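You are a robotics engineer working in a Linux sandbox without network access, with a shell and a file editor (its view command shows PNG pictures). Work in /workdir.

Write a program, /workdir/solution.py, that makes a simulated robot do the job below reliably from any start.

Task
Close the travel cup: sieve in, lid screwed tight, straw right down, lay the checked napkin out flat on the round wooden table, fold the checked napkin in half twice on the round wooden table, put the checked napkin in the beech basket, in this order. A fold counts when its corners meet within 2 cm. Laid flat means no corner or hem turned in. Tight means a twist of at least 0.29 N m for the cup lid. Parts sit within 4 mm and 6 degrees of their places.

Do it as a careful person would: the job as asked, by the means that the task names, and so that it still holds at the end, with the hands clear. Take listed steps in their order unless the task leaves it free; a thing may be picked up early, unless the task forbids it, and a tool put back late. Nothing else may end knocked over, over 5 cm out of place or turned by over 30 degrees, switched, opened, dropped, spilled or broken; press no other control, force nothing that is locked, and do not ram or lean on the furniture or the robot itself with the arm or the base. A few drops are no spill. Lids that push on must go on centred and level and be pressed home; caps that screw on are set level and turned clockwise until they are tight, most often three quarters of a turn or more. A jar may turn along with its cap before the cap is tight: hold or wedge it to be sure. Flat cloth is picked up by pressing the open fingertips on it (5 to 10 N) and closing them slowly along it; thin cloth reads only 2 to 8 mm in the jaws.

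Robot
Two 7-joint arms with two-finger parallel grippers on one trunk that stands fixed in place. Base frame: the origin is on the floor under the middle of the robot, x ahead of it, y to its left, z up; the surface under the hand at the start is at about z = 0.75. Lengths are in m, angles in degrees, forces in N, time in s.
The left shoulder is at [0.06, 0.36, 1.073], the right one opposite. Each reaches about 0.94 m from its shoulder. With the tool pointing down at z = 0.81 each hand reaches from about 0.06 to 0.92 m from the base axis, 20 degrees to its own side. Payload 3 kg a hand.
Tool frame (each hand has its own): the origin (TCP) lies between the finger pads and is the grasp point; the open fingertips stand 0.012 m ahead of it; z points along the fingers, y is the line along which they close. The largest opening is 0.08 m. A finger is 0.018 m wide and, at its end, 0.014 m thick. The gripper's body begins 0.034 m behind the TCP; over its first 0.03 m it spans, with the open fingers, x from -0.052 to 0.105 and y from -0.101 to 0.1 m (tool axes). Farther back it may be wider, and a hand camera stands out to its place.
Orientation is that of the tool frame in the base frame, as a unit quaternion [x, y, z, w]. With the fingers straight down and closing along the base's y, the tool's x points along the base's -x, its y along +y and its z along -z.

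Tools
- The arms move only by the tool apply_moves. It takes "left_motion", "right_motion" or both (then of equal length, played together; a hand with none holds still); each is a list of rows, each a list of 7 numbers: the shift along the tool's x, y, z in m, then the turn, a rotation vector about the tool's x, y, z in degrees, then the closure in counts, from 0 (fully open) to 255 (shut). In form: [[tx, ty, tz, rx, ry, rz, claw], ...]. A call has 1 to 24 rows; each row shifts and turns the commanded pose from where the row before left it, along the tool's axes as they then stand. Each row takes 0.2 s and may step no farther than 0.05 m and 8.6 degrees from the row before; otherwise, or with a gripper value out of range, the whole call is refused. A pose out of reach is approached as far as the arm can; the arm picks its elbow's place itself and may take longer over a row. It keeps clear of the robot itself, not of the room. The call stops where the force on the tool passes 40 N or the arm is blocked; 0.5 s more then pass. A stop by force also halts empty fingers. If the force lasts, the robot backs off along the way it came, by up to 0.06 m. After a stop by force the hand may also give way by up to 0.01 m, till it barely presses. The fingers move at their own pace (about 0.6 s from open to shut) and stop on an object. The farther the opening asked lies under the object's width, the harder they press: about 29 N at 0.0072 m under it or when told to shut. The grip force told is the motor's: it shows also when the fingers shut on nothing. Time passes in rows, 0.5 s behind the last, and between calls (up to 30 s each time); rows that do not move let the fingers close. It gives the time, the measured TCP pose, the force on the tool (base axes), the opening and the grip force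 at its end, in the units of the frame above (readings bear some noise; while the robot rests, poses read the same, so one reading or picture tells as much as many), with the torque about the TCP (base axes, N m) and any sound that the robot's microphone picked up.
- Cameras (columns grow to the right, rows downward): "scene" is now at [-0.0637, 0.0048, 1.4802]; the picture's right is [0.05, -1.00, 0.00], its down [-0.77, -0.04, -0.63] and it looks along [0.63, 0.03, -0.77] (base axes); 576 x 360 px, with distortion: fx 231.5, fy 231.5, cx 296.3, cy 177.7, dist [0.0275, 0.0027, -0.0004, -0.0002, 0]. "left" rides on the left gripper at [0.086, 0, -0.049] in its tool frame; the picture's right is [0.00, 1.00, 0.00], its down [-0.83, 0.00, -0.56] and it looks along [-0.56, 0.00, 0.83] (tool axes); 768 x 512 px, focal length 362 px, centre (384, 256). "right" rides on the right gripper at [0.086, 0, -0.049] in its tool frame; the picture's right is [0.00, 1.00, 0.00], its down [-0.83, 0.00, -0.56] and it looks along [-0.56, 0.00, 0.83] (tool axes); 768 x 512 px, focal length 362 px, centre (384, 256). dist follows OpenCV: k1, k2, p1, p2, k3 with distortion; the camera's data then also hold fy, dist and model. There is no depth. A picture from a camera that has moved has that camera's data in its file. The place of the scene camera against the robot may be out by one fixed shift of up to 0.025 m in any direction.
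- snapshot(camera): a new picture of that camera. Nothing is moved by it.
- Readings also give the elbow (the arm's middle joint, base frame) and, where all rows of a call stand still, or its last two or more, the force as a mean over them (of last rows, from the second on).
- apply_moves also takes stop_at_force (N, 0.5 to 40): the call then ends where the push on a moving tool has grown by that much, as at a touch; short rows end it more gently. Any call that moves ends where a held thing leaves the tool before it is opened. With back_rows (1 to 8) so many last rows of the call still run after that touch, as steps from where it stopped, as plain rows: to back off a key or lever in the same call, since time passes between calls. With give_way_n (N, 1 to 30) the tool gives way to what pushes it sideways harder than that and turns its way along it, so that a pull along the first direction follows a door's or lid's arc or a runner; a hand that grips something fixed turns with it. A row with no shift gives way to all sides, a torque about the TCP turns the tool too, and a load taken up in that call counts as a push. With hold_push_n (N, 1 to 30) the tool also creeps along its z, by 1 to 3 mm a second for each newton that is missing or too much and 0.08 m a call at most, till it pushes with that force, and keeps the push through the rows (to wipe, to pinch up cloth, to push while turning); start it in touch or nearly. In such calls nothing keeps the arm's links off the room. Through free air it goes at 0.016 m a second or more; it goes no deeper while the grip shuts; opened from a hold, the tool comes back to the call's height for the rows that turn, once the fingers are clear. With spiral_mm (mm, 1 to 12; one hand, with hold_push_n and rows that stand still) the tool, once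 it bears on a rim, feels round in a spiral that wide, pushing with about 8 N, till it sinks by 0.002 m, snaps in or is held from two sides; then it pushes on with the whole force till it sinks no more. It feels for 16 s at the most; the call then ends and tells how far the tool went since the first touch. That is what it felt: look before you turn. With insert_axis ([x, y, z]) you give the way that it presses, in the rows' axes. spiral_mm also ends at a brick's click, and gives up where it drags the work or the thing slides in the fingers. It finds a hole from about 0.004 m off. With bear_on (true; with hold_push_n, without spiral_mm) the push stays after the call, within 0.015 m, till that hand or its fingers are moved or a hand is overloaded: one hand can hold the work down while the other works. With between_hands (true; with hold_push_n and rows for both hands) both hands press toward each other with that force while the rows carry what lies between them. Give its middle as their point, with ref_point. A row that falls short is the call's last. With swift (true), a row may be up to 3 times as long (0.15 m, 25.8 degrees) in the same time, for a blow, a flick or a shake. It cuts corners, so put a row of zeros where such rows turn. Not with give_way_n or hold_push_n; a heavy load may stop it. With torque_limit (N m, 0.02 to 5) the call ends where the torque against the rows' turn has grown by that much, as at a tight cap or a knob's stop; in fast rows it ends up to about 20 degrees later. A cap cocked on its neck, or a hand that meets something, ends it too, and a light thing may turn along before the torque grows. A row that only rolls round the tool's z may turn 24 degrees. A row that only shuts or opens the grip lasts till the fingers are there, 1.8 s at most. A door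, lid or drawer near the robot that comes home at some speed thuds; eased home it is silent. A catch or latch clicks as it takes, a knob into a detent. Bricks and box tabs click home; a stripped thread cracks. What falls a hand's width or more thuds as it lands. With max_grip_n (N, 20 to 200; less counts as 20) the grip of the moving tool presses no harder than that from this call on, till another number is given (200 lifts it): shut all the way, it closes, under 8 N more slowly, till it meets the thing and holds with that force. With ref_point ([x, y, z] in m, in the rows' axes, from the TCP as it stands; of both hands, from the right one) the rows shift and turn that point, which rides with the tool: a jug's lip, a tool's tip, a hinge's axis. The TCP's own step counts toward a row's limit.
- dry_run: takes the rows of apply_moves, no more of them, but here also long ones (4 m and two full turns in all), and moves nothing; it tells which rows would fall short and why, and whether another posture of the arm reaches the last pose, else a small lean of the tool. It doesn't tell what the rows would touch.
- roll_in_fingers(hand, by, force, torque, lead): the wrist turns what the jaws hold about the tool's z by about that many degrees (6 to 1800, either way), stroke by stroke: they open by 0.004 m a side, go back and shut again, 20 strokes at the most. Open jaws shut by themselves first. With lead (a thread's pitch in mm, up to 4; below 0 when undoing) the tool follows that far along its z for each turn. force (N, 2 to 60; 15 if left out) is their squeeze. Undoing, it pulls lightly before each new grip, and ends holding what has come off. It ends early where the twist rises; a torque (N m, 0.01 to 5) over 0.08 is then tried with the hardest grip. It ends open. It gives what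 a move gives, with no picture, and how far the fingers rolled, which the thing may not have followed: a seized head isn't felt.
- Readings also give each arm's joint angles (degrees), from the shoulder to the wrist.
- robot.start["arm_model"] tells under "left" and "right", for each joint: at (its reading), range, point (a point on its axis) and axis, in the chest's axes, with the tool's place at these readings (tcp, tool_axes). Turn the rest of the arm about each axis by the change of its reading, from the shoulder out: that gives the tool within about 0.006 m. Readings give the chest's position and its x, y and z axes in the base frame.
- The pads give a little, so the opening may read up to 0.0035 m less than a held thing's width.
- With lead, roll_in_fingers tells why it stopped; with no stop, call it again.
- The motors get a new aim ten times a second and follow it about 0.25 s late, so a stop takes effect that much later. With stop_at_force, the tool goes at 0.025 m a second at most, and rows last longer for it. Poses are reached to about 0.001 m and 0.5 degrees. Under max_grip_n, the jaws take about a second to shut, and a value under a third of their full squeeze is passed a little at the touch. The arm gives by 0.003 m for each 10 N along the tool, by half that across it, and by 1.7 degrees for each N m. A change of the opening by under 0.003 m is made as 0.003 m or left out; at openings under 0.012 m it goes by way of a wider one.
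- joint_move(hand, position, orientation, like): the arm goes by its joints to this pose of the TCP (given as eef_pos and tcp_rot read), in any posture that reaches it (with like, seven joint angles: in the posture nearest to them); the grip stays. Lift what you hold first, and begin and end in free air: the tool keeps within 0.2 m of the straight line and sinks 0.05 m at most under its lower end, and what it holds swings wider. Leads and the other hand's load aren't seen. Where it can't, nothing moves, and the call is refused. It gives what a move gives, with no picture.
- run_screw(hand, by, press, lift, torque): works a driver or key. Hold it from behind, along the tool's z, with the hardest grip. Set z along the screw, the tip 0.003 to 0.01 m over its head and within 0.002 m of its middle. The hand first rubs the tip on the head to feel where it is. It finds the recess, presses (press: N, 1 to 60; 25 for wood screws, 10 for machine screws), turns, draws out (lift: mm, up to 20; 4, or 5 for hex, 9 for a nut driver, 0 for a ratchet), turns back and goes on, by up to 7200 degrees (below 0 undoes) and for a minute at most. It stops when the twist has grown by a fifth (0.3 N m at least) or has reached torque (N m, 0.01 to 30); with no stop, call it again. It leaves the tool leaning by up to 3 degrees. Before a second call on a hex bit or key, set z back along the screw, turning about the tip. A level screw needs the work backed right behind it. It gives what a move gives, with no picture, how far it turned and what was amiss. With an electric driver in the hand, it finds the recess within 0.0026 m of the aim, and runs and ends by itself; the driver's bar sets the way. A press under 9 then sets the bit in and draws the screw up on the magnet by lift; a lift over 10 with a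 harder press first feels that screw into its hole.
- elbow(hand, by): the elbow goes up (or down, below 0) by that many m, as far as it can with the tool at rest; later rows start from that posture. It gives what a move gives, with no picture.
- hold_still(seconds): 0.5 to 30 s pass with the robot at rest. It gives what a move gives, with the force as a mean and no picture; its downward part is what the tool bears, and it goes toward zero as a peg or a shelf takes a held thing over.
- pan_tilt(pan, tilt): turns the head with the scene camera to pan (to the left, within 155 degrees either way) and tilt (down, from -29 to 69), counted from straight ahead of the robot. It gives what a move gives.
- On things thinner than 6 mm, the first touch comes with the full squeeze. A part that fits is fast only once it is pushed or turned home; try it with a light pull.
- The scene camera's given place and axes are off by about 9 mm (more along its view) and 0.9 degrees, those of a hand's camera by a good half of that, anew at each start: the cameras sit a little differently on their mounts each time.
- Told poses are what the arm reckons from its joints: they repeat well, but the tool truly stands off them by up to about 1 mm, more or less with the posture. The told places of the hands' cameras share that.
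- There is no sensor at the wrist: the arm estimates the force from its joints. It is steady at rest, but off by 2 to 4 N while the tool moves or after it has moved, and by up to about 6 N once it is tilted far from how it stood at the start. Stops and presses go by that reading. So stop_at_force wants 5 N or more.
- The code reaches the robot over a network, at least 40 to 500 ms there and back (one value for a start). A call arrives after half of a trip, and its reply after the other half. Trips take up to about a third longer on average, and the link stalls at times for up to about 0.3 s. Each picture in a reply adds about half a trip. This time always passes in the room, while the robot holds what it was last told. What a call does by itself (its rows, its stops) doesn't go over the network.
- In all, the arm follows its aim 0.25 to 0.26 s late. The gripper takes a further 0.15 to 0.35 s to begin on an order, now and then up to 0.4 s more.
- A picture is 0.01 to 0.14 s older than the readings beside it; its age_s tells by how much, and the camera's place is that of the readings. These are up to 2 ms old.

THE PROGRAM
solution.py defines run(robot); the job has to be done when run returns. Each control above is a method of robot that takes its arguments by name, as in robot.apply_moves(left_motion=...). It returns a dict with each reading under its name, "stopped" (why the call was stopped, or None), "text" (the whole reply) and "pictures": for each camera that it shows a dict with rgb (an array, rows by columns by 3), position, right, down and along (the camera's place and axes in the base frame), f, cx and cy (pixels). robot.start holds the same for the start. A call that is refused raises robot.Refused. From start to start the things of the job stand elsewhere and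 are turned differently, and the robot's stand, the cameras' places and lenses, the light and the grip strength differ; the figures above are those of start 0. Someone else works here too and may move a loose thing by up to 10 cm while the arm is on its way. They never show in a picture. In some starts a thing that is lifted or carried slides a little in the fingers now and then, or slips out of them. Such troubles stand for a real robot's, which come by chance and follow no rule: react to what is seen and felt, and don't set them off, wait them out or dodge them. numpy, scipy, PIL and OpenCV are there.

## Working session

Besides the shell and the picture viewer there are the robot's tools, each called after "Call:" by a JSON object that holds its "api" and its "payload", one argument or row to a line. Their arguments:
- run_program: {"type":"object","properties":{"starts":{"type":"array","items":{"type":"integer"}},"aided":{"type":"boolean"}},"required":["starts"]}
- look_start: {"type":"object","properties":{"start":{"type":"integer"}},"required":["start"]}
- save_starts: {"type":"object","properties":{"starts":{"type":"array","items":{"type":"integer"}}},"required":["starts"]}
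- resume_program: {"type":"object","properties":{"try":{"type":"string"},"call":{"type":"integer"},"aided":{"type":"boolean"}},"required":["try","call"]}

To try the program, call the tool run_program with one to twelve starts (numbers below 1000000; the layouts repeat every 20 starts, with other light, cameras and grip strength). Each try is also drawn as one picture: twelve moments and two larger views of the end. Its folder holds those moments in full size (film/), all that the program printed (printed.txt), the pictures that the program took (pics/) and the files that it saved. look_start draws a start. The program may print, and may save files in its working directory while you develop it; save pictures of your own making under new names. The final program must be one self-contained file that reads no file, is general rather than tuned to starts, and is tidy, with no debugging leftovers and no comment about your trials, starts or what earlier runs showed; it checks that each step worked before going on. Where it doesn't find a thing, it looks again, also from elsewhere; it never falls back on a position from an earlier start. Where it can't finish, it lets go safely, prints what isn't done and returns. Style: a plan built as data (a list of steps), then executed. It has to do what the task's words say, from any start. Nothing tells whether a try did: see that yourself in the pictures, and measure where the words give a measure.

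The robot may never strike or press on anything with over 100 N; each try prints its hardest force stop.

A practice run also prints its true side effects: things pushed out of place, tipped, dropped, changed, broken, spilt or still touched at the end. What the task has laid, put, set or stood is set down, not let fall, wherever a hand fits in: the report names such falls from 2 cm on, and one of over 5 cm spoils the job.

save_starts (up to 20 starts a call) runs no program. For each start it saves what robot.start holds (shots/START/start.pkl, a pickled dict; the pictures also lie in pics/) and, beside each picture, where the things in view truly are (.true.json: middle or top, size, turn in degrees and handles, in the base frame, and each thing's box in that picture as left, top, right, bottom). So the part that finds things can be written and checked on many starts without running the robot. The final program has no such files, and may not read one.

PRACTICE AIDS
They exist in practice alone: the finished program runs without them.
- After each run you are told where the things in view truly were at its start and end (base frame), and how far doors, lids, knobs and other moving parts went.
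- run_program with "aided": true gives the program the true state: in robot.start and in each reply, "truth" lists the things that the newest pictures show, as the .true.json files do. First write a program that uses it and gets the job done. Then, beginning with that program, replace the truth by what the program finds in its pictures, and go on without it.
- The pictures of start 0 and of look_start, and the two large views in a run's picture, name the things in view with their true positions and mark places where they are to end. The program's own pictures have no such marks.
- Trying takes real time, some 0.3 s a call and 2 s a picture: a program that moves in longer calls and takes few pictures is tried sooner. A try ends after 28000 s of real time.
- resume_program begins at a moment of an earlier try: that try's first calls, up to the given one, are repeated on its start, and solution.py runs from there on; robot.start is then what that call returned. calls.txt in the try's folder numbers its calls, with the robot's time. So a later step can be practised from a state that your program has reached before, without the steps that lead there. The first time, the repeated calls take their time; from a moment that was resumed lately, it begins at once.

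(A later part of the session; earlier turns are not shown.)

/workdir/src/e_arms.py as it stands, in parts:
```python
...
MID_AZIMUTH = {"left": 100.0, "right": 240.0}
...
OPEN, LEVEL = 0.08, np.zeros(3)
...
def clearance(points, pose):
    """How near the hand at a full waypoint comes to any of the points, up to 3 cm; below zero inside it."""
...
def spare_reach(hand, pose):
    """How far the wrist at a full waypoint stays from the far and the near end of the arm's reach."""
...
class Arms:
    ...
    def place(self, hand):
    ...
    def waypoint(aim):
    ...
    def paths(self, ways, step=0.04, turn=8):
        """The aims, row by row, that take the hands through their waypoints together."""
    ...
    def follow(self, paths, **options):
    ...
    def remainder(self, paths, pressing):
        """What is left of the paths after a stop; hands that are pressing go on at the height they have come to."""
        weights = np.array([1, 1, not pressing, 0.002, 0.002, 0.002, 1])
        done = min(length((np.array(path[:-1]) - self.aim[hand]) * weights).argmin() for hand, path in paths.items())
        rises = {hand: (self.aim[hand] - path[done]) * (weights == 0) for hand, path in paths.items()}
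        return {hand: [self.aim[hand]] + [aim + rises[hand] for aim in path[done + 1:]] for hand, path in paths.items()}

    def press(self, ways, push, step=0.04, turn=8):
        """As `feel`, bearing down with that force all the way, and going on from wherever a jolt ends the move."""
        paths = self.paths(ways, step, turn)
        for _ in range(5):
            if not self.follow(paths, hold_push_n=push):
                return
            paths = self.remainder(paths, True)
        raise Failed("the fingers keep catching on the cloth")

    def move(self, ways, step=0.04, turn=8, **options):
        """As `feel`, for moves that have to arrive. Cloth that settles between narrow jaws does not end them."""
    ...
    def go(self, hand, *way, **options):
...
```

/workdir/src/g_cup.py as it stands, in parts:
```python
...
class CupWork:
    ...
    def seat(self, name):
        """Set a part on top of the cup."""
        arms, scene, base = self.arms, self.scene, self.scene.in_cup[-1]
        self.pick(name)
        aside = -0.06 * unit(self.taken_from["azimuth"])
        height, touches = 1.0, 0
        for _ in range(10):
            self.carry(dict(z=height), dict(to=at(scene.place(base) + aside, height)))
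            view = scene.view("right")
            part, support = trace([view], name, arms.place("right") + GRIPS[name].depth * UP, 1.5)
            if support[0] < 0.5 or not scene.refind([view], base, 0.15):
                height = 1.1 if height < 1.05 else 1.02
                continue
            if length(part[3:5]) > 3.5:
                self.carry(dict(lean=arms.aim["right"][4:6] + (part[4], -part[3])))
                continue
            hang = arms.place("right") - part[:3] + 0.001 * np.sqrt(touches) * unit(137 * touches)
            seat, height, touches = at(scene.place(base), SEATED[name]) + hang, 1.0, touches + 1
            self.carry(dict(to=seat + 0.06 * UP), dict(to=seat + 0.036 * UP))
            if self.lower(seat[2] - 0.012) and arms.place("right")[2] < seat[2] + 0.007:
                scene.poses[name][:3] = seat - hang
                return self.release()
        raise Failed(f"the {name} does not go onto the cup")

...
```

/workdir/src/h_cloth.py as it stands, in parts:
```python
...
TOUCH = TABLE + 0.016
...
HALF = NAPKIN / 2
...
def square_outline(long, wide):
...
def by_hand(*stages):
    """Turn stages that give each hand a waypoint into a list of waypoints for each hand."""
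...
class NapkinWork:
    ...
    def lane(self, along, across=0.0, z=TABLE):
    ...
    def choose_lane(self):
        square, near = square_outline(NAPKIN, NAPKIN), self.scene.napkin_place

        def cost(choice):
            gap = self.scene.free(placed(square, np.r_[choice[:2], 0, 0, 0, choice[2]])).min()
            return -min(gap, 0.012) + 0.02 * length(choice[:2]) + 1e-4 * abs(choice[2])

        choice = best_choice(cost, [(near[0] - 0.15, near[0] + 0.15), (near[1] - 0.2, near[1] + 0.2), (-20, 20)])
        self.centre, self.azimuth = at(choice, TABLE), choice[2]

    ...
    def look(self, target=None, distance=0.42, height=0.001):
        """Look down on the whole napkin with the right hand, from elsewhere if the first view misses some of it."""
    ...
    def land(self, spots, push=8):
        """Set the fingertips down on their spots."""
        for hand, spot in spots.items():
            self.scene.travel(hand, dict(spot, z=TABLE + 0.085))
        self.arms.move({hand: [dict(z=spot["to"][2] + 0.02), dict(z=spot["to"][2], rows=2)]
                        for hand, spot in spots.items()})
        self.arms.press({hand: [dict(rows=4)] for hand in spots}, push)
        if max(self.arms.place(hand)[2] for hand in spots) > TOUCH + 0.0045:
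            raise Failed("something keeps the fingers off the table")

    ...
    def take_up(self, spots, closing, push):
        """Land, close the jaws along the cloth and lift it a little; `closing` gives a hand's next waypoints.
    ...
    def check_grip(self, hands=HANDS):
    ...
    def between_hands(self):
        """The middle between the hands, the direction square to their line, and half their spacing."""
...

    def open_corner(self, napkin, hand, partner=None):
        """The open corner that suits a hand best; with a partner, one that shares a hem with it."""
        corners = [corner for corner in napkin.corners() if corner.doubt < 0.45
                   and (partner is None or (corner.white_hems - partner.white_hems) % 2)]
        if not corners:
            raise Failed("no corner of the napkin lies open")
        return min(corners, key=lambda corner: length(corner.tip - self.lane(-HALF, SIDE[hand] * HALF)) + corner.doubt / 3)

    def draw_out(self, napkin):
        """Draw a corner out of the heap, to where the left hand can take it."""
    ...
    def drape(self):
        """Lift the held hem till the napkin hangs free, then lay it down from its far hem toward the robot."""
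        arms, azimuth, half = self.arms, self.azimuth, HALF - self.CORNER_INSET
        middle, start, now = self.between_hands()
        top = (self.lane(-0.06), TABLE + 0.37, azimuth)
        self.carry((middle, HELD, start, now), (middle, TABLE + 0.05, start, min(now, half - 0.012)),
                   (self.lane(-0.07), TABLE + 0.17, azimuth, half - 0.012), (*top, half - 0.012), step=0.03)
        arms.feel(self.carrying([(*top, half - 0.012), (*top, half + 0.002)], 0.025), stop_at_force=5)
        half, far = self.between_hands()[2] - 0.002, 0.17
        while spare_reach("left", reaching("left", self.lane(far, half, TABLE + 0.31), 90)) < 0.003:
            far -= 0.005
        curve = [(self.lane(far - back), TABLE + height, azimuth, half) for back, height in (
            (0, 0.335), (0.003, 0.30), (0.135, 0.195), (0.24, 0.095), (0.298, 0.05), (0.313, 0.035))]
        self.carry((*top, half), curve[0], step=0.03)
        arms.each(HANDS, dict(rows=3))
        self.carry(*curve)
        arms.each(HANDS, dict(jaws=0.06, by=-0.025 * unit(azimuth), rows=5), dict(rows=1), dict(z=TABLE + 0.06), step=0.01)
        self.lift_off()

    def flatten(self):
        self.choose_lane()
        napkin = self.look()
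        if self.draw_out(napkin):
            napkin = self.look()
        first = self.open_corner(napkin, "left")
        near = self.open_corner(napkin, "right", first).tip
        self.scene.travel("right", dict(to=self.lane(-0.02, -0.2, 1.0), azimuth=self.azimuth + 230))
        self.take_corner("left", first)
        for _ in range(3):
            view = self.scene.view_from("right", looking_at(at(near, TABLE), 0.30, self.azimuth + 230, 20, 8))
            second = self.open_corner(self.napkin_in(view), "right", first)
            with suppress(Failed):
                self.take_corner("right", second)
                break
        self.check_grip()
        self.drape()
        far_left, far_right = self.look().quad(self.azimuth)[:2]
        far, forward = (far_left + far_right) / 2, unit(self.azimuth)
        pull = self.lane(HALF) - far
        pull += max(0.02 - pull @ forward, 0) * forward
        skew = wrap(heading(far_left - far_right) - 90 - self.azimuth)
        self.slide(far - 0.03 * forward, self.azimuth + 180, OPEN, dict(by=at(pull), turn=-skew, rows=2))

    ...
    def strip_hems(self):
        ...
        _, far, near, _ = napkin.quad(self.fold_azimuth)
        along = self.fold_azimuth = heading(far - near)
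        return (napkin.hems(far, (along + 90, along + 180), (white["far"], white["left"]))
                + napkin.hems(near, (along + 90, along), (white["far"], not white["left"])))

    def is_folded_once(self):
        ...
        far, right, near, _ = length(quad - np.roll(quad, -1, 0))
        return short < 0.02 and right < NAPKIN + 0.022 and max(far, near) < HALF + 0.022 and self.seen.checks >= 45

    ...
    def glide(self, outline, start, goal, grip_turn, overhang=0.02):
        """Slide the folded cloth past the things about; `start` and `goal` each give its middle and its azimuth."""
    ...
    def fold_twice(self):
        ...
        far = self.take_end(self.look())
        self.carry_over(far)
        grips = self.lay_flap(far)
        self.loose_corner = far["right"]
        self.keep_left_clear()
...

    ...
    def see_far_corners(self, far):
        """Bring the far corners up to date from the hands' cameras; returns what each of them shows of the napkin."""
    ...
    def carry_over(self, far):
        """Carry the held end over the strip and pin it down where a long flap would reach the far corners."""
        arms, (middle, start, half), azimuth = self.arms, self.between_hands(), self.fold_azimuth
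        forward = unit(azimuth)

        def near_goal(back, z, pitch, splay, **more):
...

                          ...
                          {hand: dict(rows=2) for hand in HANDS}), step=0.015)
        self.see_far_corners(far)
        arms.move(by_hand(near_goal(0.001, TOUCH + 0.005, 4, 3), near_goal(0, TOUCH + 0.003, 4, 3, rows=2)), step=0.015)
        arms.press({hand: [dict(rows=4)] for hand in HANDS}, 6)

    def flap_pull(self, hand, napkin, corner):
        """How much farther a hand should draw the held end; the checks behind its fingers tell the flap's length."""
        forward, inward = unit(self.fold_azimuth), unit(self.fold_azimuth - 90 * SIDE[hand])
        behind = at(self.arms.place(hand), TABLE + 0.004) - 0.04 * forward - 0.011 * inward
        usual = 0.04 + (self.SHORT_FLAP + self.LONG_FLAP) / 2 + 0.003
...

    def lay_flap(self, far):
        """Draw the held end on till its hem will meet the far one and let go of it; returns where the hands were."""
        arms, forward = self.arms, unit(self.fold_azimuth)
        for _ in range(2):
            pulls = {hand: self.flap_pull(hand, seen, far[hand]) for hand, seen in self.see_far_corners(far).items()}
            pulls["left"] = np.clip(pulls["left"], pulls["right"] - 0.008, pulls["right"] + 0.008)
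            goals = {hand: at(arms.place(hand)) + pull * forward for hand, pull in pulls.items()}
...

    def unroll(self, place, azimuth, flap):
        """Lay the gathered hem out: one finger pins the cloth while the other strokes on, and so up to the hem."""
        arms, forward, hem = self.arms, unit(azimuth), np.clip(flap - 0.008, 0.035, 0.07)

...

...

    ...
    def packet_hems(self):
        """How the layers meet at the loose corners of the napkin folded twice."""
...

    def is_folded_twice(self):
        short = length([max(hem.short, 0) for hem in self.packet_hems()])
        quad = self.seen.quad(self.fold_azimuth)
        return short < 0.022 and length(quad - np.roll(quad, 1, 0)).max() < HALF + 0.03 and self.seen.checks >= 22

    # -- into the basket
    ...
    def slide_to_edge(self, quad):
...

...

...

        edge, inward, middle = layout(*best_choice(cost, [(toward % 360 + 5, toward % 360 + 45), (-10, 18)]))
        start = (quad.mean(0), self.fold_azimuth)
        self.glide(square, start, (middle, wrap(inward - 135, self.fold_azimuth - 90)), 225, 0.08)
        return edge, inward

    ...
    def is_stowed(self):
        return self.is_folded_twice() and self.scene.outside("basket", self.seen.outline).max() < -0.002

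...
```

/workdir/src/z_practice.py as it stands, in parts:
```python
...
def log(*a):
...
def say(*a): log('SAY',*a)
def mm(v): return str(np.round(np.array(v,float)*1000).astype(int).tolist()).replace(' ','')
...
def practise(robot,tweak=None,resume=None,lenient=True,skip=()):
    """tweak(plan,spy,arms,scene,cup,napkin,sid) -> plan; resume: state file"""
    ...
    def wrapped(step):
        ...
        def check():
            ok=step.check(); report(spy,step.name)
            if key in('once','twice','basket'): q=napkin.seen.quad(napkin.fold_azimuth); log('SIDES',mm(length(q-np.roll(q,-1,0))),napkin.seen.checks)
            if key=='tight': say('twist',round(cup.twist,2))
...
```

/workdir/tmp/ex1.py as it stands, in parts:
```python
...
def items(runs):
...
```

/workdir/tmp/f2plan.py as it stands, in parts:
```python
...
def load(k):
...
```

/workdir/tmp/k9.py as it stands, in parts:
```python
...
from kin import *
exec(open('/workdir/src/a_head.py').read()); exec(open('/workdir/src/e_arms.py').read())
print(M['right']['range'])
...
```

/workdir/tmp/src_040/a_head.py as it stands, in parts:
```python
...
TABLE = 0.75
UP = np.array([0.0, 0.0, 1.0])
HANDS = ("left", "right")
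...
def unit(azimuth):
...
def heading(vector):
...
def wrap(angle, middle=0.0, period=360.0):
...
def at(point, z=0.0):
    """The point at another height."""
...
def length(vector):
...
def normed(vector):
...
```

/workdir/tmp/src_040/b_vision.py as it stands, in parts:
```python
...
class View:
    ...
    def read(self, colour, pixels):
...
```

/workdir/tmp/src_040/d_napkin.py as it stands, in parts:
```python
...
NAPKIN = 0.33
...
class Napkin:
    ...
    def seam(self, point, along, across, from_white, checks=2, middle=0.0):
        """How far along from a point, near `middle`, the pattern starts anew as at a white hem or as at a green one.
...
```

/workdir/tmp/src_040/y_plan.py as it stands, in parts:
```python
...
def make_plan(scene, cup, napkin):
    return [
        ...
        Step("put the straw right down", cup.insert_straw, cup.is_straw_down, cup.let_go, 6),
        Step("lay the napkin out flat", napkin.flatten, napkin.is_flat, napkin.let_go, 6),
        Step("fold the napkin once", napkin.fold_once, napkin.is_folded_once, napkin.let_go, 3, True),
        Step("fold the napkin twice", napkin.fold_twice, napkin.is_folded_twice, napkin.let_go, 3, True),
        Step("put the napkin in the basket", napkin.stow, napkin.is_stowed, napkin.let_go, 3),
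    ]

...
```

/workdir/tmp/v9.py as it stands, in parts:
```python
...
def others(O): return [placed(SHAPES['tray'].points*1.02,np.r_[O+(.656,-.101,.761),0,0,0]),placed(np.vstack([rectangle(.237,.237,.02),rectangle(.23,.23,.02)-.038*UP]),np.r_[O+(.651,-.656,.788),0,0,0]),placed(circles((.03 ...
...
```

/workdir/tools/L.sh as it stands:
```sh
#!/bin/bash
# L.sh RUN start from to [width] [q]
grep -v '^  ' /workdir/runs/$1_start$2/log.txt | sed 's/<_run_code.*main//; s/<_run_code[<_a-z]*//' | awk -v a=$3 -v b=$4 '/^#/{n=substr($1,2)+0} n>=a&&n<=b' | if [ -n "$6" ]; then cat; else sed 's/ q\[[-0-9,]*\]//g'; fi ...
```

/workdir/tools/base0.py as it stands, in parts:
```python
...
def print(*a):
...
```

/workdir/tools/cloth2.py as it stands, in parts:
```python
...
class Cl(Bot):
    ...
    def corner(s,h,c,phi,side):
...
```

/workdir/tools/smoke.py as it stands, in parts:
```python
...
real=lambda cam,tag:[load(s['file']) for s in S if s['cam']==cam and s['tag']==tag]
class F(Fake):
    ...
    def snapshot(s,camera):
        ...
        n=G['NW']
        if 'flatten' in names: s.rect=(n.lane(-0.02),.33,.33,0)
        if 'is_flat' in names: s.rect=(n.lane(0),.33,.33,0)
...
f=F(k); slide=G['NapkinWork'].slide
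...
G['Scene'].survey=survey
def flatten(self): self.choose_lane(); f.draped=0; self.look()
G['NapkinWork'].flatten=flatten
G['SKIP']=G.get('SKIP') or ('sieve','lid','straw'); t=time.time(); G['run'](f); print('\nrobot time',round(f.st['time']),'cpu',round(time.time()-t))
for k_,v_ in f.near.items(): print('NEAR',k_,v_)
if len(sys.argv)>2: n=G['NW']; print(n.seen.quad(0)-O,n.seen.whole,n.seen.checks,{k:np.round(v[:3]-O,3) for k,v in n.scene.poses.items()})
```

```bash
cd /workdir; grep -n "LAY_INSET\|LONG_FLAP" runs/039_start1/solution.py runs/040_start2/solution.py | cut -c1-200; python3 - <<'E'
import numpy as np
A=np.load('/workdir/tmp/sp1.npy')*1000
for a in A[np.argsort(A[:,0]-1e3*(A[:,7]>0))]:
    if a[0]>14: print('F2' if a[7] else 'IN',round(a[0]),round(np.hypot(max(a[1],2*(a[4]-168.5)),max(a[2],a[3]-167))),end=' | ')
print(); print([round(np.hypot(max(a[1],2*(a[4]-168.5)),max(a[2],a[3]-167))) for a in A if a[0]<=14])
E
for s in 100 101 104 105 107 111 112 117; do echo $s $(grep -c 'lay_flap' runs/041_start$s/log.txt); done; tools/L.sh 041 112 215 240 220
```

```text
runs/039_start1/solution.py:1228:    SHORT_FLAP, LONG_FLAP, CARRY = 0.048, 0.068, 0.055
runs/039_start1/solution.py:1559:        half, start, end = HALF / 2 + 0.005 - self.END_INSET, self.LONG_FLAP - drag, NAPKIN - drag - self.SHORT_FLAP
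runs/039_start1/solution.py:1645:            place = (far["left"] + far["right"]) / 2 - (self.LONG_FLAP + back) * forward
runs/039_start1/solution.py:1662:        usual = 0.04 + (self.SHORT_FLAP + self.LONG_FLAP) / 2 + 0.003
runs/040_start2/solution.py:1267:    SHORT_FLAP, LONG_FLAP, CARRY, LAY_INSET = 0.048, 0.068, 0.055, 0.017
runs/040_start2/solution.py:1636:        half, start, end = HALF / 2 + 0.005 - self.END_INSET, self.LONG_FLAP - drag, NAPKIN - drag - self.SHORT_FLAP
runs/040_start2/solution.py:1726:            along = (far["left"] - far["right"]) @ ahead / 2 - self.LONG_FLAP - back
runs/040_start2/solution.py:1727:            place = far["right"] + along * ahead + (self.LAY_INSET + half) * left
runs/040_start2/solution.py:1742:        usual = 0.04 + (self.SHORT_FLAP + self.LONG_FLAP) / 2 + 0.003
runs/040_start2/solution.py:1757:            aside = np.clip(self.LAY_INSET - (goals["right"] - far["right"]) @ left, -0.008, 0.008)
F2 14 15 | F2 15 10 | F2 15 15 | F2 15 11 | F2 16 14 | F2 16 19 | F2 16 14 | F2 18 18 | F2 19 13 | F2 19 6 | F2 20 20 | F2 20 21 | F2 21 7 | F2 21 20 | F2 21 26 | F2 22 23 | F2 26 16 | F2 27 23 | F2 33 33 | F2 40 42 | F2 85 27 | IN 14 14 | IN 14 13 | IN 14 13 | IN 15 14 | IN 15 15 | IN 16 5 | IN 16 15 | IN 16 16 | IN 17 17 | IN 18 16 | IN 20 11 | IN 20 13 | IN 21 17 | IN 23 19 | IN 23 21 | IN 23 18 | IN 24 20 | IN 24 15 | IN 162 58 | IN 227 263 | 
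[13, 8, 2, 12, 9, 7, 11, 13, 8, 8, 10, 8, 10, 9, 11, 8, 11, 10, 8, 12, 14, 10, 6, 8, 10, 11, 7, 7, 13, 15]
100 5
101 5
104 5
105 9
107 11
111 9
112 9
117 9
#215 t473 lay_flap<fold_twice l[603,-224,766] F[0,2,5] T-0.01 w0.0045 g10 r[596,-364,766] F[0,0,5] T0.17 w0.0038 g30 
#216 PIC left see_far_corners<lay_flap<fold_twice [[660,-385,751],[595,-375,754],[596,-370,754],[657,-379,751]] 0.26 0.786
#217 PIC right see_far_corners<lay_flap<fold_twice [[660,-385,751],[595,-375,754],[596,-370,754],[657,-379,751]] 0.26 0.786
#218 t476 lay_flap<fold_twice l[622,-224,766] F[-3,2,5] T0.02 w0.0397 g1 r[614,-364,767] F[-2,0,5] T0.26 w0.0406 g1 
#219 t478 lay_flap<fold_twice l[623,-224,826] F[-1,2,1] T0.04 w0.0397 g0 r[615,-364,826] F[-1,1,0] T0.24 w0.0403 g0 
#220 t480 lift_off<lay_flap<fold_twice l[593,-195,966] F[-2,2,3] T0.08 w0.0397 g0 r[587,-392,966] F[-1,1,1] T0.27 w0.0403 g0 
#221 t482 travel<keep_left_clear<fold_twice l[450,95,999] F[0,0,2] T0.07 w0.08 g0 
#222 t485 travel<land<unroll r[552,-294,836] F[0,0,0] T0.29 w0.0045 g0 
#223 t486 land<unroll<fold_twice r[552,-294,769] F[0,1,2] T0.12 w0.0045 g0 
#224 t488 land<unroll<fold_twice r[552,-294,765] F[0,1,12] T0.15 w0.0032 g0 
#225 t494 unroll<fold_twice r[615,-293,765] F[-2,2,11] T0.14 w0.0298 g0 
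#226 t496 unroll<fold_twice r[627,-293,765] F[-3,-1,14] T0.38 w0.0525 g0 
#227 t498 unroll<fold_twice r[626,-294,824] F[-1,1,0] T0.33 w0.0531 g0 
#228 t500 travel<land<unroll r[555,-229,836] F[-1,2,1] T0.27 w0.0045 g0 
#229 t501 land<unroll<fold_twice r[554,-230,769] F[-1,0,-1] T0.33 w0.0045 g0 
#230 t503 land<unroll<fold_twice r[556,-229,765] F[-2,-2,13] T0.39 w0.0045 g0 
#231 t508 unroll<fold_twice r[618,-228,765] F[-2,2,12] T0.12 w0.0298 g0 
#232 t511 unroll<fold_twice r[629,-228,765] F[-5,1,13] T0.43 w0.0512 g0 
#233 t512 unroll<fold_twice r[629,-230,824] F[0,-1,1] T0.34 w0.0518 g0 
#234 t514 travel<land<unroll r[547,-364,835] F[-3,1,-2] T0.32 w0.0045 g0 
#235 t516 land<unroll<fold_twice r[547,-363,769] F[1,1,0] T0.16 w0.0045 g0 
#236 t517 land<unroll<fold_twice r[548,-363,765] F[-2,-1,12] T0.2 w0.0045 g0 
#237 t523 unroll<fold_twice r[610,-362,765] F[-1,2,13] T0.05 w0.0301 g0 
#238 t526 unroll<fold_twice r[623,-363,766] F[-4,2,13] T0.26 w0.055 g0 
#239 t527 unroll<fold_twice r[622,-363,825] F[-1,0,0] T0.23 w0.0554 g0 
#240 t530 travel<set_elbow<look r[471,-459,1001] F[0,1,0] T0.22 w0.0794 g0 
```

```bash
cd /workdir; cp -r src tmp/src_041; python3 - <<'E'
import re
def sub(f,a,b):
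    s=open(f).read(); assert s.count(a)==1,(f,a,s.count(a)); open(f,'w').write(s.replace(a,b))
E='src/e_arms.py'; H='src/h_cloth.py'
sub(E,'''        done = min(length((np.array(path[:-1]) - self.aim[hand]) * weights).argmin() for hand, path in paths.items())
        rises = {hand: (self.aim[hand] - path[done]) * (weights == 0) for hand, path in paths.items()}
        return {hand: [self.aim[hand]] + [aim + rises[hand] for aim in path[done + 1:]] for hand, path in paths.items()}
''','''        gaps = sum(length((np.array(path) - self.aim[hand]) * weights) for hand, path in paths.items())
        done = np.nonzero(gaps < gaps.min() + 1e-5)[0][-1]
        rises = {hand: (self.aim[hand] - path[done]) * (weights == 0) for hand, path in paths.items()}
        return {hand: [self.aim[hand]] + [aim + rises[hand] for aim in path[done + 1:]] for hand, path in paths.items()}
''')
sub(E,"        for _ in range(5):\n            if not self.follow(paths, hold_push_n=push):","        for _ in range(10):\n            if not self.follow(paths, hold_push_n=push):")
sub(H,"    SHORT_FLAP, LONG_FLAP, CARRY, LAY_INSET = 0.048, 0.068, 0.055, 0.017\n","    SHORT_FLAP, USUAL_FLAP, LONG_FLAP, CARRY, LAY_INSET = 0.048, 0.069, 0.084, 0.055, 0.013\n    LAYING = np.array([(0, 0.335), (0.003, 0.30), (0.135, 0.195), (0.24, 0.095), (0.298, 0.05), (0.313, 0.035)])\n")
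sub(H,'''        curve = [(self.lane(far - back), TABLE + height, azimuth, half) for back, height in (
            (0, 0.335), (0.003, 0.30), (0.135, 0.195), (0.24, 0.095), (0.298, 0.05), (0.313, 0.035))]
''','''        curve = [(self.lane(far - back), TABLE + height, azimuth, half) for back, height in self.LAYING]
''')
sub(H,"square_outline(NAPKIN, NAPKIN), self.scene.napkin_place\n","square_outline(NAPKIN, NAPKIN), self.scene.napkin_place if self.centre is None else self.centre\n")
sub(H,"for hand in spots) > TOUCH + 0.0045:","for hand in spots) > TOUCH + self.floor - TABLE + 0.0045:")
sub(H,'''    def open_corner(self, napkin, hand, partner=None):
        """The open corner that suits a hand best; with a partner, one that shares a hem with it."""
        corners = [corner for corner in napkin.corners() if corner.doubt < 0.45
                   and (partner is None or (corner.white_hems - partner.white_hems) % 2)]
''','''    def shake_out(self):
        """Lift the napkin by a corner of its top layer till it hangs unfolded; lay it down along the lane's diagonal."""
        napkin = self.look(self.scene.napkin_place)
        outline, toward = napkin.outline, unit(self.azimuth + 135)
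        places = (self.loose_corner, *(corner.tip for corner in napkin.corners()), outline[0])
        tip = outline[length(outline - next(place for place in places if place is not None)).argmin()]
        inward, obstacles = normed(outline[length(outline - tip) < 0.08].mean(0) - tip), self.scene.obstacles()
        square = wrap(heading(inward) - 90, MID_AZIMUTH["right"])
        spots = [dict(to=at(tip + inset * inward, TOUCH + self.floor - TABLE + 0.002), azimuth=azimuth, lean=LEVEL,
                      jaws=0.044) for inset in (0.062, 0.09, 0.12) for azimuth in range(115, 371, 15)]
        spot = max(spots, key=lambda spot: min(clearance(obstacles, spot), spare_reach("right", spot), 0.005)
                   - 0.05 * length(spot["to"] - tip) - 2e-5 * abs(spot["azimuth"] - square))
        self.take_up({"right": spot}, lambda hand: [dict(jaws=0), dict(rows=2)], 8)
        self.loose_corner, self.floor, self.scene.napkin_place = None, TABLE, self.lane(0)
        curve = [dict(to=self.lane(0, 0, TABLE + height) + (back - 0.22) * toward) for back, height in 1.25 * self.LAYING]
        self.arms.go("right", dict(by=0.2 * UP), dict(to=self.lane(0, 0, TABLE + 0.47)),
                     dict(azimuth=self.azimuth + 225), curve[0], dict(rows=5), step=0.025, turn=6)
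        self.check_grip(["right"])
        self.arms.go("right", *curve, step=0.025)
        self.arms.go("right", dict(jaws=0.06, by=0.025 * toward, rows=5), dict(rows=1), dict(z=TABLE + 0.1), step=0.01)

    def open_corners(self, napkin):
        return [corner for corner in napkin.corners() if corner.doubt < 0.48]

    def open_corner(self, napkin, hand, partner=None):
        """The open corner that suits a hand best; with a partner, one that shares a hem with it."""
        corners = [corner for corner in self.open_corners(napkin)
                   if partner is None or (corner.white_hems - partner.white_hems) % 2]
''')
sub(H,'''        self.choose_lane()
        napkin = self.look()
        if self.draw_out(napkin):
''','''        self.choose_lane()
        if self.loose_corner is not None or len({corner.white_hems % 2 for corner in self.open_corners(self.look())}) < 2:
            self.shake_out()
            self.look()
        napkin = self.seen
        if self.draw_out(napkin):
''')
sub(H,'''        along = self.fold_azimuth = heading(far - near)
''','''        along = self.fold_azimuth = heading(far - near)
        self.loose_corner = far
''')
sub(H,"max(far, near) < HALF + 0.022 and","max(far, near) < HALF + 0.014 and")
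sub(H,"self.END_INSET, self.LONG_FLAP - drag,","self.END_INSET, self.USUAL_FLAP - drag,")
sub(H,'''        self.carry_over(far)
        grips = self.lay_flap(far)
''','''        grips = self.lay_flap(far, self.carry_over(far))
''')
sub(H,'''        """Carry the held end over the strip and pin it down where a long flap would reach the far corners."""
        arms, (middle, start, half), azimuth = self.arms, self.between_hands(), self.fold_azimuth
        forward = unit(azimuth)
''','''        """Carry the held end over the strip and pin it down a flap's length short of the far corners.

        The flap is the cloth that the jaws have gathered; what is left of the strip tells roughly how long it is.
        Returns that length.
        """
        arms, (middle, start, half), azimuth = self.arms, self.between_hands(), self.fold_azimuth
        forward, taut, flap = unit(azimuth), arms.place("right"), self.USUAL_FLAP
''')
sub(H,"@ ahead / 2 - self.LONG_FLAP - back","@ ahead / 2 - flap - back")
sub(H,'''        self.see_far_corners(far)
        arms.move(by_hand(near_goal(0.001''','''        self.see_far_corners(far)
        if NAPKIN - (far["right"] - taut) @ forward > self.USUAL_FLAP + 0.004:
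            flap = self.LONG_FLAP
        arms.move(by_hand(near_goal(0.001''')
sub(H,'''        arms.press({hand: [dict(rows=4)] for hand in HANDS}, 6)

    def flap_pull(self, hand, napkin, corner):
        """How much farther a hand should draw the held end; the checks behind its fingers tell the flap's length."""
''','''        arms.press({hand: [dict(rows=4)] for hand in HANDS}, 6)
        return flap

    def flap_pull(self, hand, napkin, corner, about):
        """How much farther a hand should draw the held end; the checks behind its fingers tell the flap's length."""
''')
sub(H,'''        usual = 0.04 + (self.SHORT_FLAP + self.LONG_FLAP) / 2 + 0.003
        hem = -napkin.seam(behind, -forward, inward, not self.white["left"], 1, -usual)
        pull, pose = np.clip((corner - behind) @ forward + 0.002 - hem, 0, 0.03), self.arms.waypoint(self.arms.aim[hand])
''','''        flap = -napkin.seam(behind, -forward, inward, not self.white["left"], 1, -0.04 - about) - 0.04
        flap += np.interp(flap, (self.SHORT_FLAP, self.USUAL_FLAP), (-0.005, 0.002))
        pull = np.clip((corner - self.arms.place(hand)) @ forward - flap, 0, 0.03)
        pose = self.arms.waypoint(self.arms.aim[hand])
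''')
sub(H,'''    def lay_flap(self, far):
        """Draw the held end on till its hem will meet the far one and let go of it; returns where the hands were."""
        arms, forward = self.arms, unit(self.fold_azimuth)
        for _ in range(2):
            pulls = {hand: self.flap_pull(hand, seen, far[hand]) for hand, seen in self.see_far_corners(far).items()}
''','''    def lay_flap(self, far, flap):
        """Draw the held end on till its hem will meet the far one and let go of it; returns where the hands were.

        Where pinning has shoved the strip forward, a tuck lies under the fingers, which makes the flap a long one.
        """
        arms, forward, before = self.arms, unit(self.fold_azimuth), far["right"]
        for first in (True, False):
            seen = self.see_far_corners(far)
            if first and (far["right"] - before) @ forward > 0.009:
                flap = self.LONG_FLAP
            pulls = {hand: self.flap_pull(hand, seen[hand], far[hand], flap - 0.005) for hand in HANDS}
''')
sub(H,"np.clip(flap - 0.008, 0.035, 0.07)","np.clip(flap - 0.008, 0.035, 0.076)")
sub(H,'''    def is_folded_twice(self):
        short = length([max(hem.short, 0) for hem in self.packet_hems()])
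        quad = self.seen.quad(self.fold_azimuth)
        return short < 0.022 and length(quad - np.roll(quad, 1, 0)).max() < HALF + 0.03 and self.seen.checks >= 22
''','''    def is_packet(self):
        """Whether the corners meet: the top layer neither ends short nor, by the packet's size, hides the others."""
        along, across = (hem.short for hem in self.packet_hems())
        quad = self.seen.quad(self.fold_azimuth)
        sides = length(quad - np.roll(quad, -1, 0)) - HALF
        apart = np.hypot(max(along, 2 * (sides[1] - 0.0035)), max(across, sides[0] - 0.002))
        return apart < 0.0185 and sides.max() < 0.03 and self.seen.checks >= 22

    def is_folded_twice(self):
        return self.floor == TABLE and self.is_packet()
''')
sub(H,"return self.is_folded_twice() and self.scene.outside","return self.is_packet() and self.scene.outside")
sub(H,'''        start = (quad.mean(0), self.fold_azimuth)
        self.glide(square, start, (middle, wrap(inward - 135, self.fold_azimuth - 90)), 225, 0.08)
''','''        start, goal = (quad.mean(0), self.fold_azimuth), (middle, wrap(inward - 135, self.fold_azimuth - 90))
        self.glide(square, start, goal, 225, 0.08)
        self.scene.napkin_place, self.fold_azimuth = goal
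        self.loose_corner = middle - to_middle * unit(inward)
''')
sub('src/y_plan.py',"napkin.flatten, napkin.is_flat, napkin.let_go, 6)","napkin.flatten, napkin.is_flat, napkin.let_go, 10)")
sub('src/y_plan.py',"napkin.is_folded_once, napkin.let_go, 3, True)","napkin.is_folded_once, napkin.let_go, 5, True)")
sub('src/y_plan.py',"napkin.is_folded_twice, napkin.let_go, 3, True)","napkin.is_folded_twice, napkin.let_go, 5, True)")
sub('src/y_plan.py',"napkin.is_stowed, napkin.let_go, 3)","napkin.is_stowed, napkin.let_go, 3, True)")
E
grep -n "def follow" -A14 src/e_arms.py | head -20; cat tools/fake.py | head -40
```

```text
169:    def follow(self, paths, **options):
170-        for first in range(0, max(map(len, paths.values())) - 1, 24):
171-            parts = {hand: path[first:first + 25] for hand, path in paths.items()}
172-            motions = {hand + "_motion": list(map(self.row, part, part[1:])) for hand, part in parts.items()}
173-            self.state = self.robot.apply_moves(**motions, **options)
174-            for hand, part in parts.items():
175-                self.aim[hand] = self.aim_after(hand, part, options.get("hold_push_n"))
176-            if self.state["stopped"]:
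177-                return self.state["stopped"]
178-        return None
179-
180-    def remainder(self, paths, pressing):
181-        """What is left of the paths after a stop; hands that are pressing go on at the height they have come to."""
182-        weights = np.array([1, 1, not pressing, 0.002, 0.002, 0.002, 1])
183-        gaps = sum(length((np.array(path) - self.aim[hand]) * weights) for hand, path in paths.items())
import pickle,numpy as np,sys,glob,json
from scipy.spatial.transform import Rotation as Rot
sys.path.insert(0,'/workdir/tools'); from vis import load
class Fake:
    class Refused(Exception): pass
    def __init__(s,k=0):
        s.start=pickle.load(open(f'/workdir/shots/{k}/start.pkl','rb')); s.start['truth']=json.load(open(f'/workdir/shots/{k}/pics/000_scene.true.json'))['things']; s.st=dict(s.start,stopped=None,text='')
    def apply_moves(s,**k):
        for h in('left','right'):
            if h+'_motion' not in k: continue
            p=np.array(s.st[h+'_eef_pos']); R=Rot.from_quat(s.st[h+'_tcp_rot']); assert 1<=len(k[h+'_motion'])<=24
            for r in k[h+'_motion']:
                assert np.linalg.norm(r[:3])<=0.05 and (np.linalg.norm(r[3:6])<=8.6 or np.linalg.norm(r[3:5])<1e-6),r
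                p=p+R.apply(r[:3]); R=R*Rot.from_rotvec(r[3:6],degrees=True)
            s.st[h+'_eef_pos']=p.tolist(); s.st[h+'_tcp_rot']=R.as_quat().tolist(); s.st[h+'_width']=max(0.002,0.08*(1-r[6]/255))
        s.st['time']+=0.5+0.2*len(k[h+'_motion'] if h+'_motion' in k else k['left_motion']); return dict(s.st)
    def snapshot(s,camera): return dict(text='',pictures={camera:s.pic},truth=s.truth())
```

```bash
cd /workdir; cat > tmp/x42.py <<'E'

FORCE={0:'twice',1:'twice',5:'twice',10:'twice',15:'twice',2:'twice',4:'basket',9:'basket',3:'basket',6:'once',7:'once',12:'once'}
class Enough(Exception): pass
def tweak(plan,spy,arms,scene,cup,n,sid):
    virtual(scene); plan=[s for s in plan if not any(k in s.name for k in('sieve','lid','straw'))]; done=[]
    so=n.shake_out
    def shake():
        if spy.last['time']>800: raise Enough()
        say('SHAKE'); so()
    n.shake_out=shake
    fp=n.flap_pull
    def pull(hand,napkin,corner,about):
        p=fp(hand,napkin,corner,about); log('PULL',hand,mm([about,p])); return p
    n.flap_pull=pull
    def forced(s):
        def check():
            ok=s.check()
            if ok and not done: done.append(1); say('FORCED'); K['no']=True; return False
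            return ok
        return s._replace(check=check) if FORCE[sid] in s.name else s
    K={}
    return [forced(s) for s in plan]
def virtual(scene):
    ob=scene.obstacles
    def obstacles(*but):
        keep=dict(scene.poses); real=ob(*but)
        if 'cup' not in keep: return real
        for nm,z in(('sieve',.889),('lid',.893),('straw',.948)): scene.poses[nm]=np.r_[at(scene.place('cup'),z),0,0,0]
        both=np.vstack([ob(*but),real[real[:,2]>.9]]); scene.poses.update(keep); return both
    scene.obstacles=obstacles; scene.watch=lambda *a:None
SKIP=()
def run(robot): practise(robot,tweak,lenient=False,skip=SKIP)
E
python3 - <<'E'
s=open('/workdir/src/z_practice.py').read()
s=s.replace("""            if key in('once','twice','basket'): q=""","""            if key in('once','twice','basket') and not(key=='twice' and napkin.floor>TABLE): q=""")
open('/workdir/src/z_practice.py','w').write(s)
s=open('/workdir/tools/smoke.py').read()
s=s.replace("def flatten(self): self.choose_lane(); f.draped=0; self.look()","def flatten(self):\n    self.choose_lane(); f.draped=0\n    if self.loose_corner is not None: self.shake_out()\n    self.look()")
s=s.replace("if 'flatten' in names: s.rect=(n.lane(-0.02),.33,.33,0)","if 'flatten' in names and 'shake_out' not in names: s.rect=(n.lane(-0.02),.33,.33,0)")
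open('/workdir/tools/smoke.py','w').write(s)
E
tools/build.sh tmp/x42.py; for k in 0 15; do timeout 280 python3 tools/smoke.py $k 2>&1 | cut -c1-220 | tail -22; grep '^SAY' tmp/dry/log.txt | tr '\n' ' ' | cut -c1-900; echo; done
```

```text
2084 solution.py

robot time 425 cpu 37
NEAR l:follow<travel<land<take_up<pinch_midline<fold_once (0.0095, '[550,-211,835]')
NEAR l:follow<land<take_up<pinch_midline<fold_once (0.0075, '[550,-211,767]')
NEAR r:follow<land<take_up<pinch_midline<fold_once (0.0065, '[550,-521,777]')
NEAR l:follow<press<land<take_up<pinch_midline<fold_once (0.0075, '[550,-211,767]')
NEAR r:follow<press<land<take_up<pinch_midline<fold_once (0.0065, '[550,-521,767]')
NEAR l:follow<take_up<pinch_midline<fold_once (0.0078, '[550,-211,767]')
NEAR r:follow<take_up<pinch_midline<fold_once (0.0065, '[550,-521,767]')
NEAR l:follow<carry<fold_once (0.0081, '[586,-215,918]')
NEAR r:follow<carry<fold_once (0.009, '[550,-520,797]')
NEAR r:follow<land<draw_top<even_out<fold_once (0.0122, '[515,-505,767]')
NEAR r:follow<press<land<draw_top<even_out<fold_once (0.0122, '[515,-505,767]')
NEAR r:follow<draw_top<even_out<fold_once (0.0122, '[516,-505,767]')
SAY 0 SAY FORCED SAY Could not fold the napkin twice: it does not look right SAY undone 0 t 425 


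robot time 451 cpu 38
NEAR l:follow<travel<land<take_up<pinch_midline<fold_once (0.0064, '[513,-209,835]')
NEAR l:follow<land<take_up<pinch_midline<fold_once (0.0064, '[513,-209,767]')
NEAR r:follow<land<take_up<pinch_midline<fold_once (0.0056, '[513,-519,777]')
NEAR l:follow<press<land<take_up<pinch_midline<fold_once (0.0064, '[513,-209,767]')
NEAR r:follow<press<land<take_up<pinch_midline<fold_once (0.0056, '[513,-519,767]')
NEAR l:follow<take_up<pinch_midline<fold_once (0.0064, '[513,-209,782]')
NEAR r:follow<take_up<pinch_midline<fold_once (0.0111, '[513,-519,767]')
NEAR l:follow<carry<fold_once (0.0069, '[513,-210,853]')
NEAR r:follow<land<draw_top<even_out<fold_once (0.0125, '[514,-501,767]')
NEAR r:follow<press<land<draw_top<even_out<fold_once (0.0125, '[514,-501,767]')
NEAR r:follow<draw_top<even_out<fold_once (0.0125, '[515,-501,767]')
SAY 15 SAY FORCED SAY Could not fold the napkin twice: it does not look right SAY undone 0 t 451 
```

```bash
cd /workdir; ls -d runs/032_*; for k in 9; do timeout 500 python3 tools/smoke.py $k 2>&1 | cut -c1-220 | grep -v pinch_mid | tail -22; grep '^SAY' tmp/dry/log.txt | tr '\n' ' ' | cut -c1-900; echo; grep shake_out tmp/dry/log.txt | cut -c1-120; done
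```

```text
runs/032_start0
runs/032_start1
runs/032_start10
runs/032_start14
runs/032_start15
runs/032_start2
runs/032_start3
runs/032_start4
runs/032_start5
runs/032_start6
runs/032_start8
runs/032_start9

robot time 503 cpu 38
NEAR l:follow<carry<fold_once (0.0083, '[584,-213,918]')
NEAR r:follow<carry<fold_once (0.0085, '[546,-520,797]')
SAY 9 SAY FORCED SAY Could not put the napkin in the basket: it does not look right SAY SHAKE SAY undone 0 t 503 

#135 t249 travel<look<shake_out r[623,-622,1090] F[0,0,0] T0.0 w0.08 g0 q[6,-14,6,126,2,68,11]  
#136 PIC right vw<look<shake_out
#138 t256 land<take_up<shake_out r[615,-692,773] F[0,0,0] T0.0 w0.04392156862745099 g0 q[6,-14,6,126,2,68,11]  
#139 t257 land<take_up<shake_out r[615,-692,773] F[0,0,0] T0.0 w0.04392156862745099 g0 q[6,-14,6,126,2,68,11]  
#140 t258 take_up<shake_out<shake r[615,-692,773] F[0,0,0] T0.0 w0.002 g0 q[6,-14,6,126,2,68,11]  
#141 t259 take_up<shake_out<shake r[615,-692,780] F[0,0,0] T0.0 w0.002 g0 q[6,-14,6,126,2,68,11]  
#142 t264 shake_out<shake<flatten r[550,-386,1206] F[0,0,0] T0.0 w0.002 g0 q[6,-14,6,126,2,68,11]  
#143 t270 shake_out<shake<flatten r[670,-491,1179] F[0,0,0] T0.0 w0.002 g0 q[6,-14,6,126,2,68,11]  
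#144 t272 shake_out<shake<flatten r[702,-522,1169] F[0,0,0] T0.0 w0.002 g0 q[6,-14,6,126,2,68,11]  
#145 t277 shake_out<shake<flatten r[438,-259,812] F[0,0,0] T0.0 w0.002 g0 q[6,-14,6,126,2,68,11]  
#146 t278 shake_out<shake<flatten r[425,-245,794] F[0,0,0] T0.0 w0.002 g0 q[6,-14,6,126,2,68,11]  
#147 t281 shake_out<shake<flatten r[407,-228,850] F[0,0,0] T0.0 w0.05992156862745098 g0 q[6,-14,6,126,2,68,11]  
```

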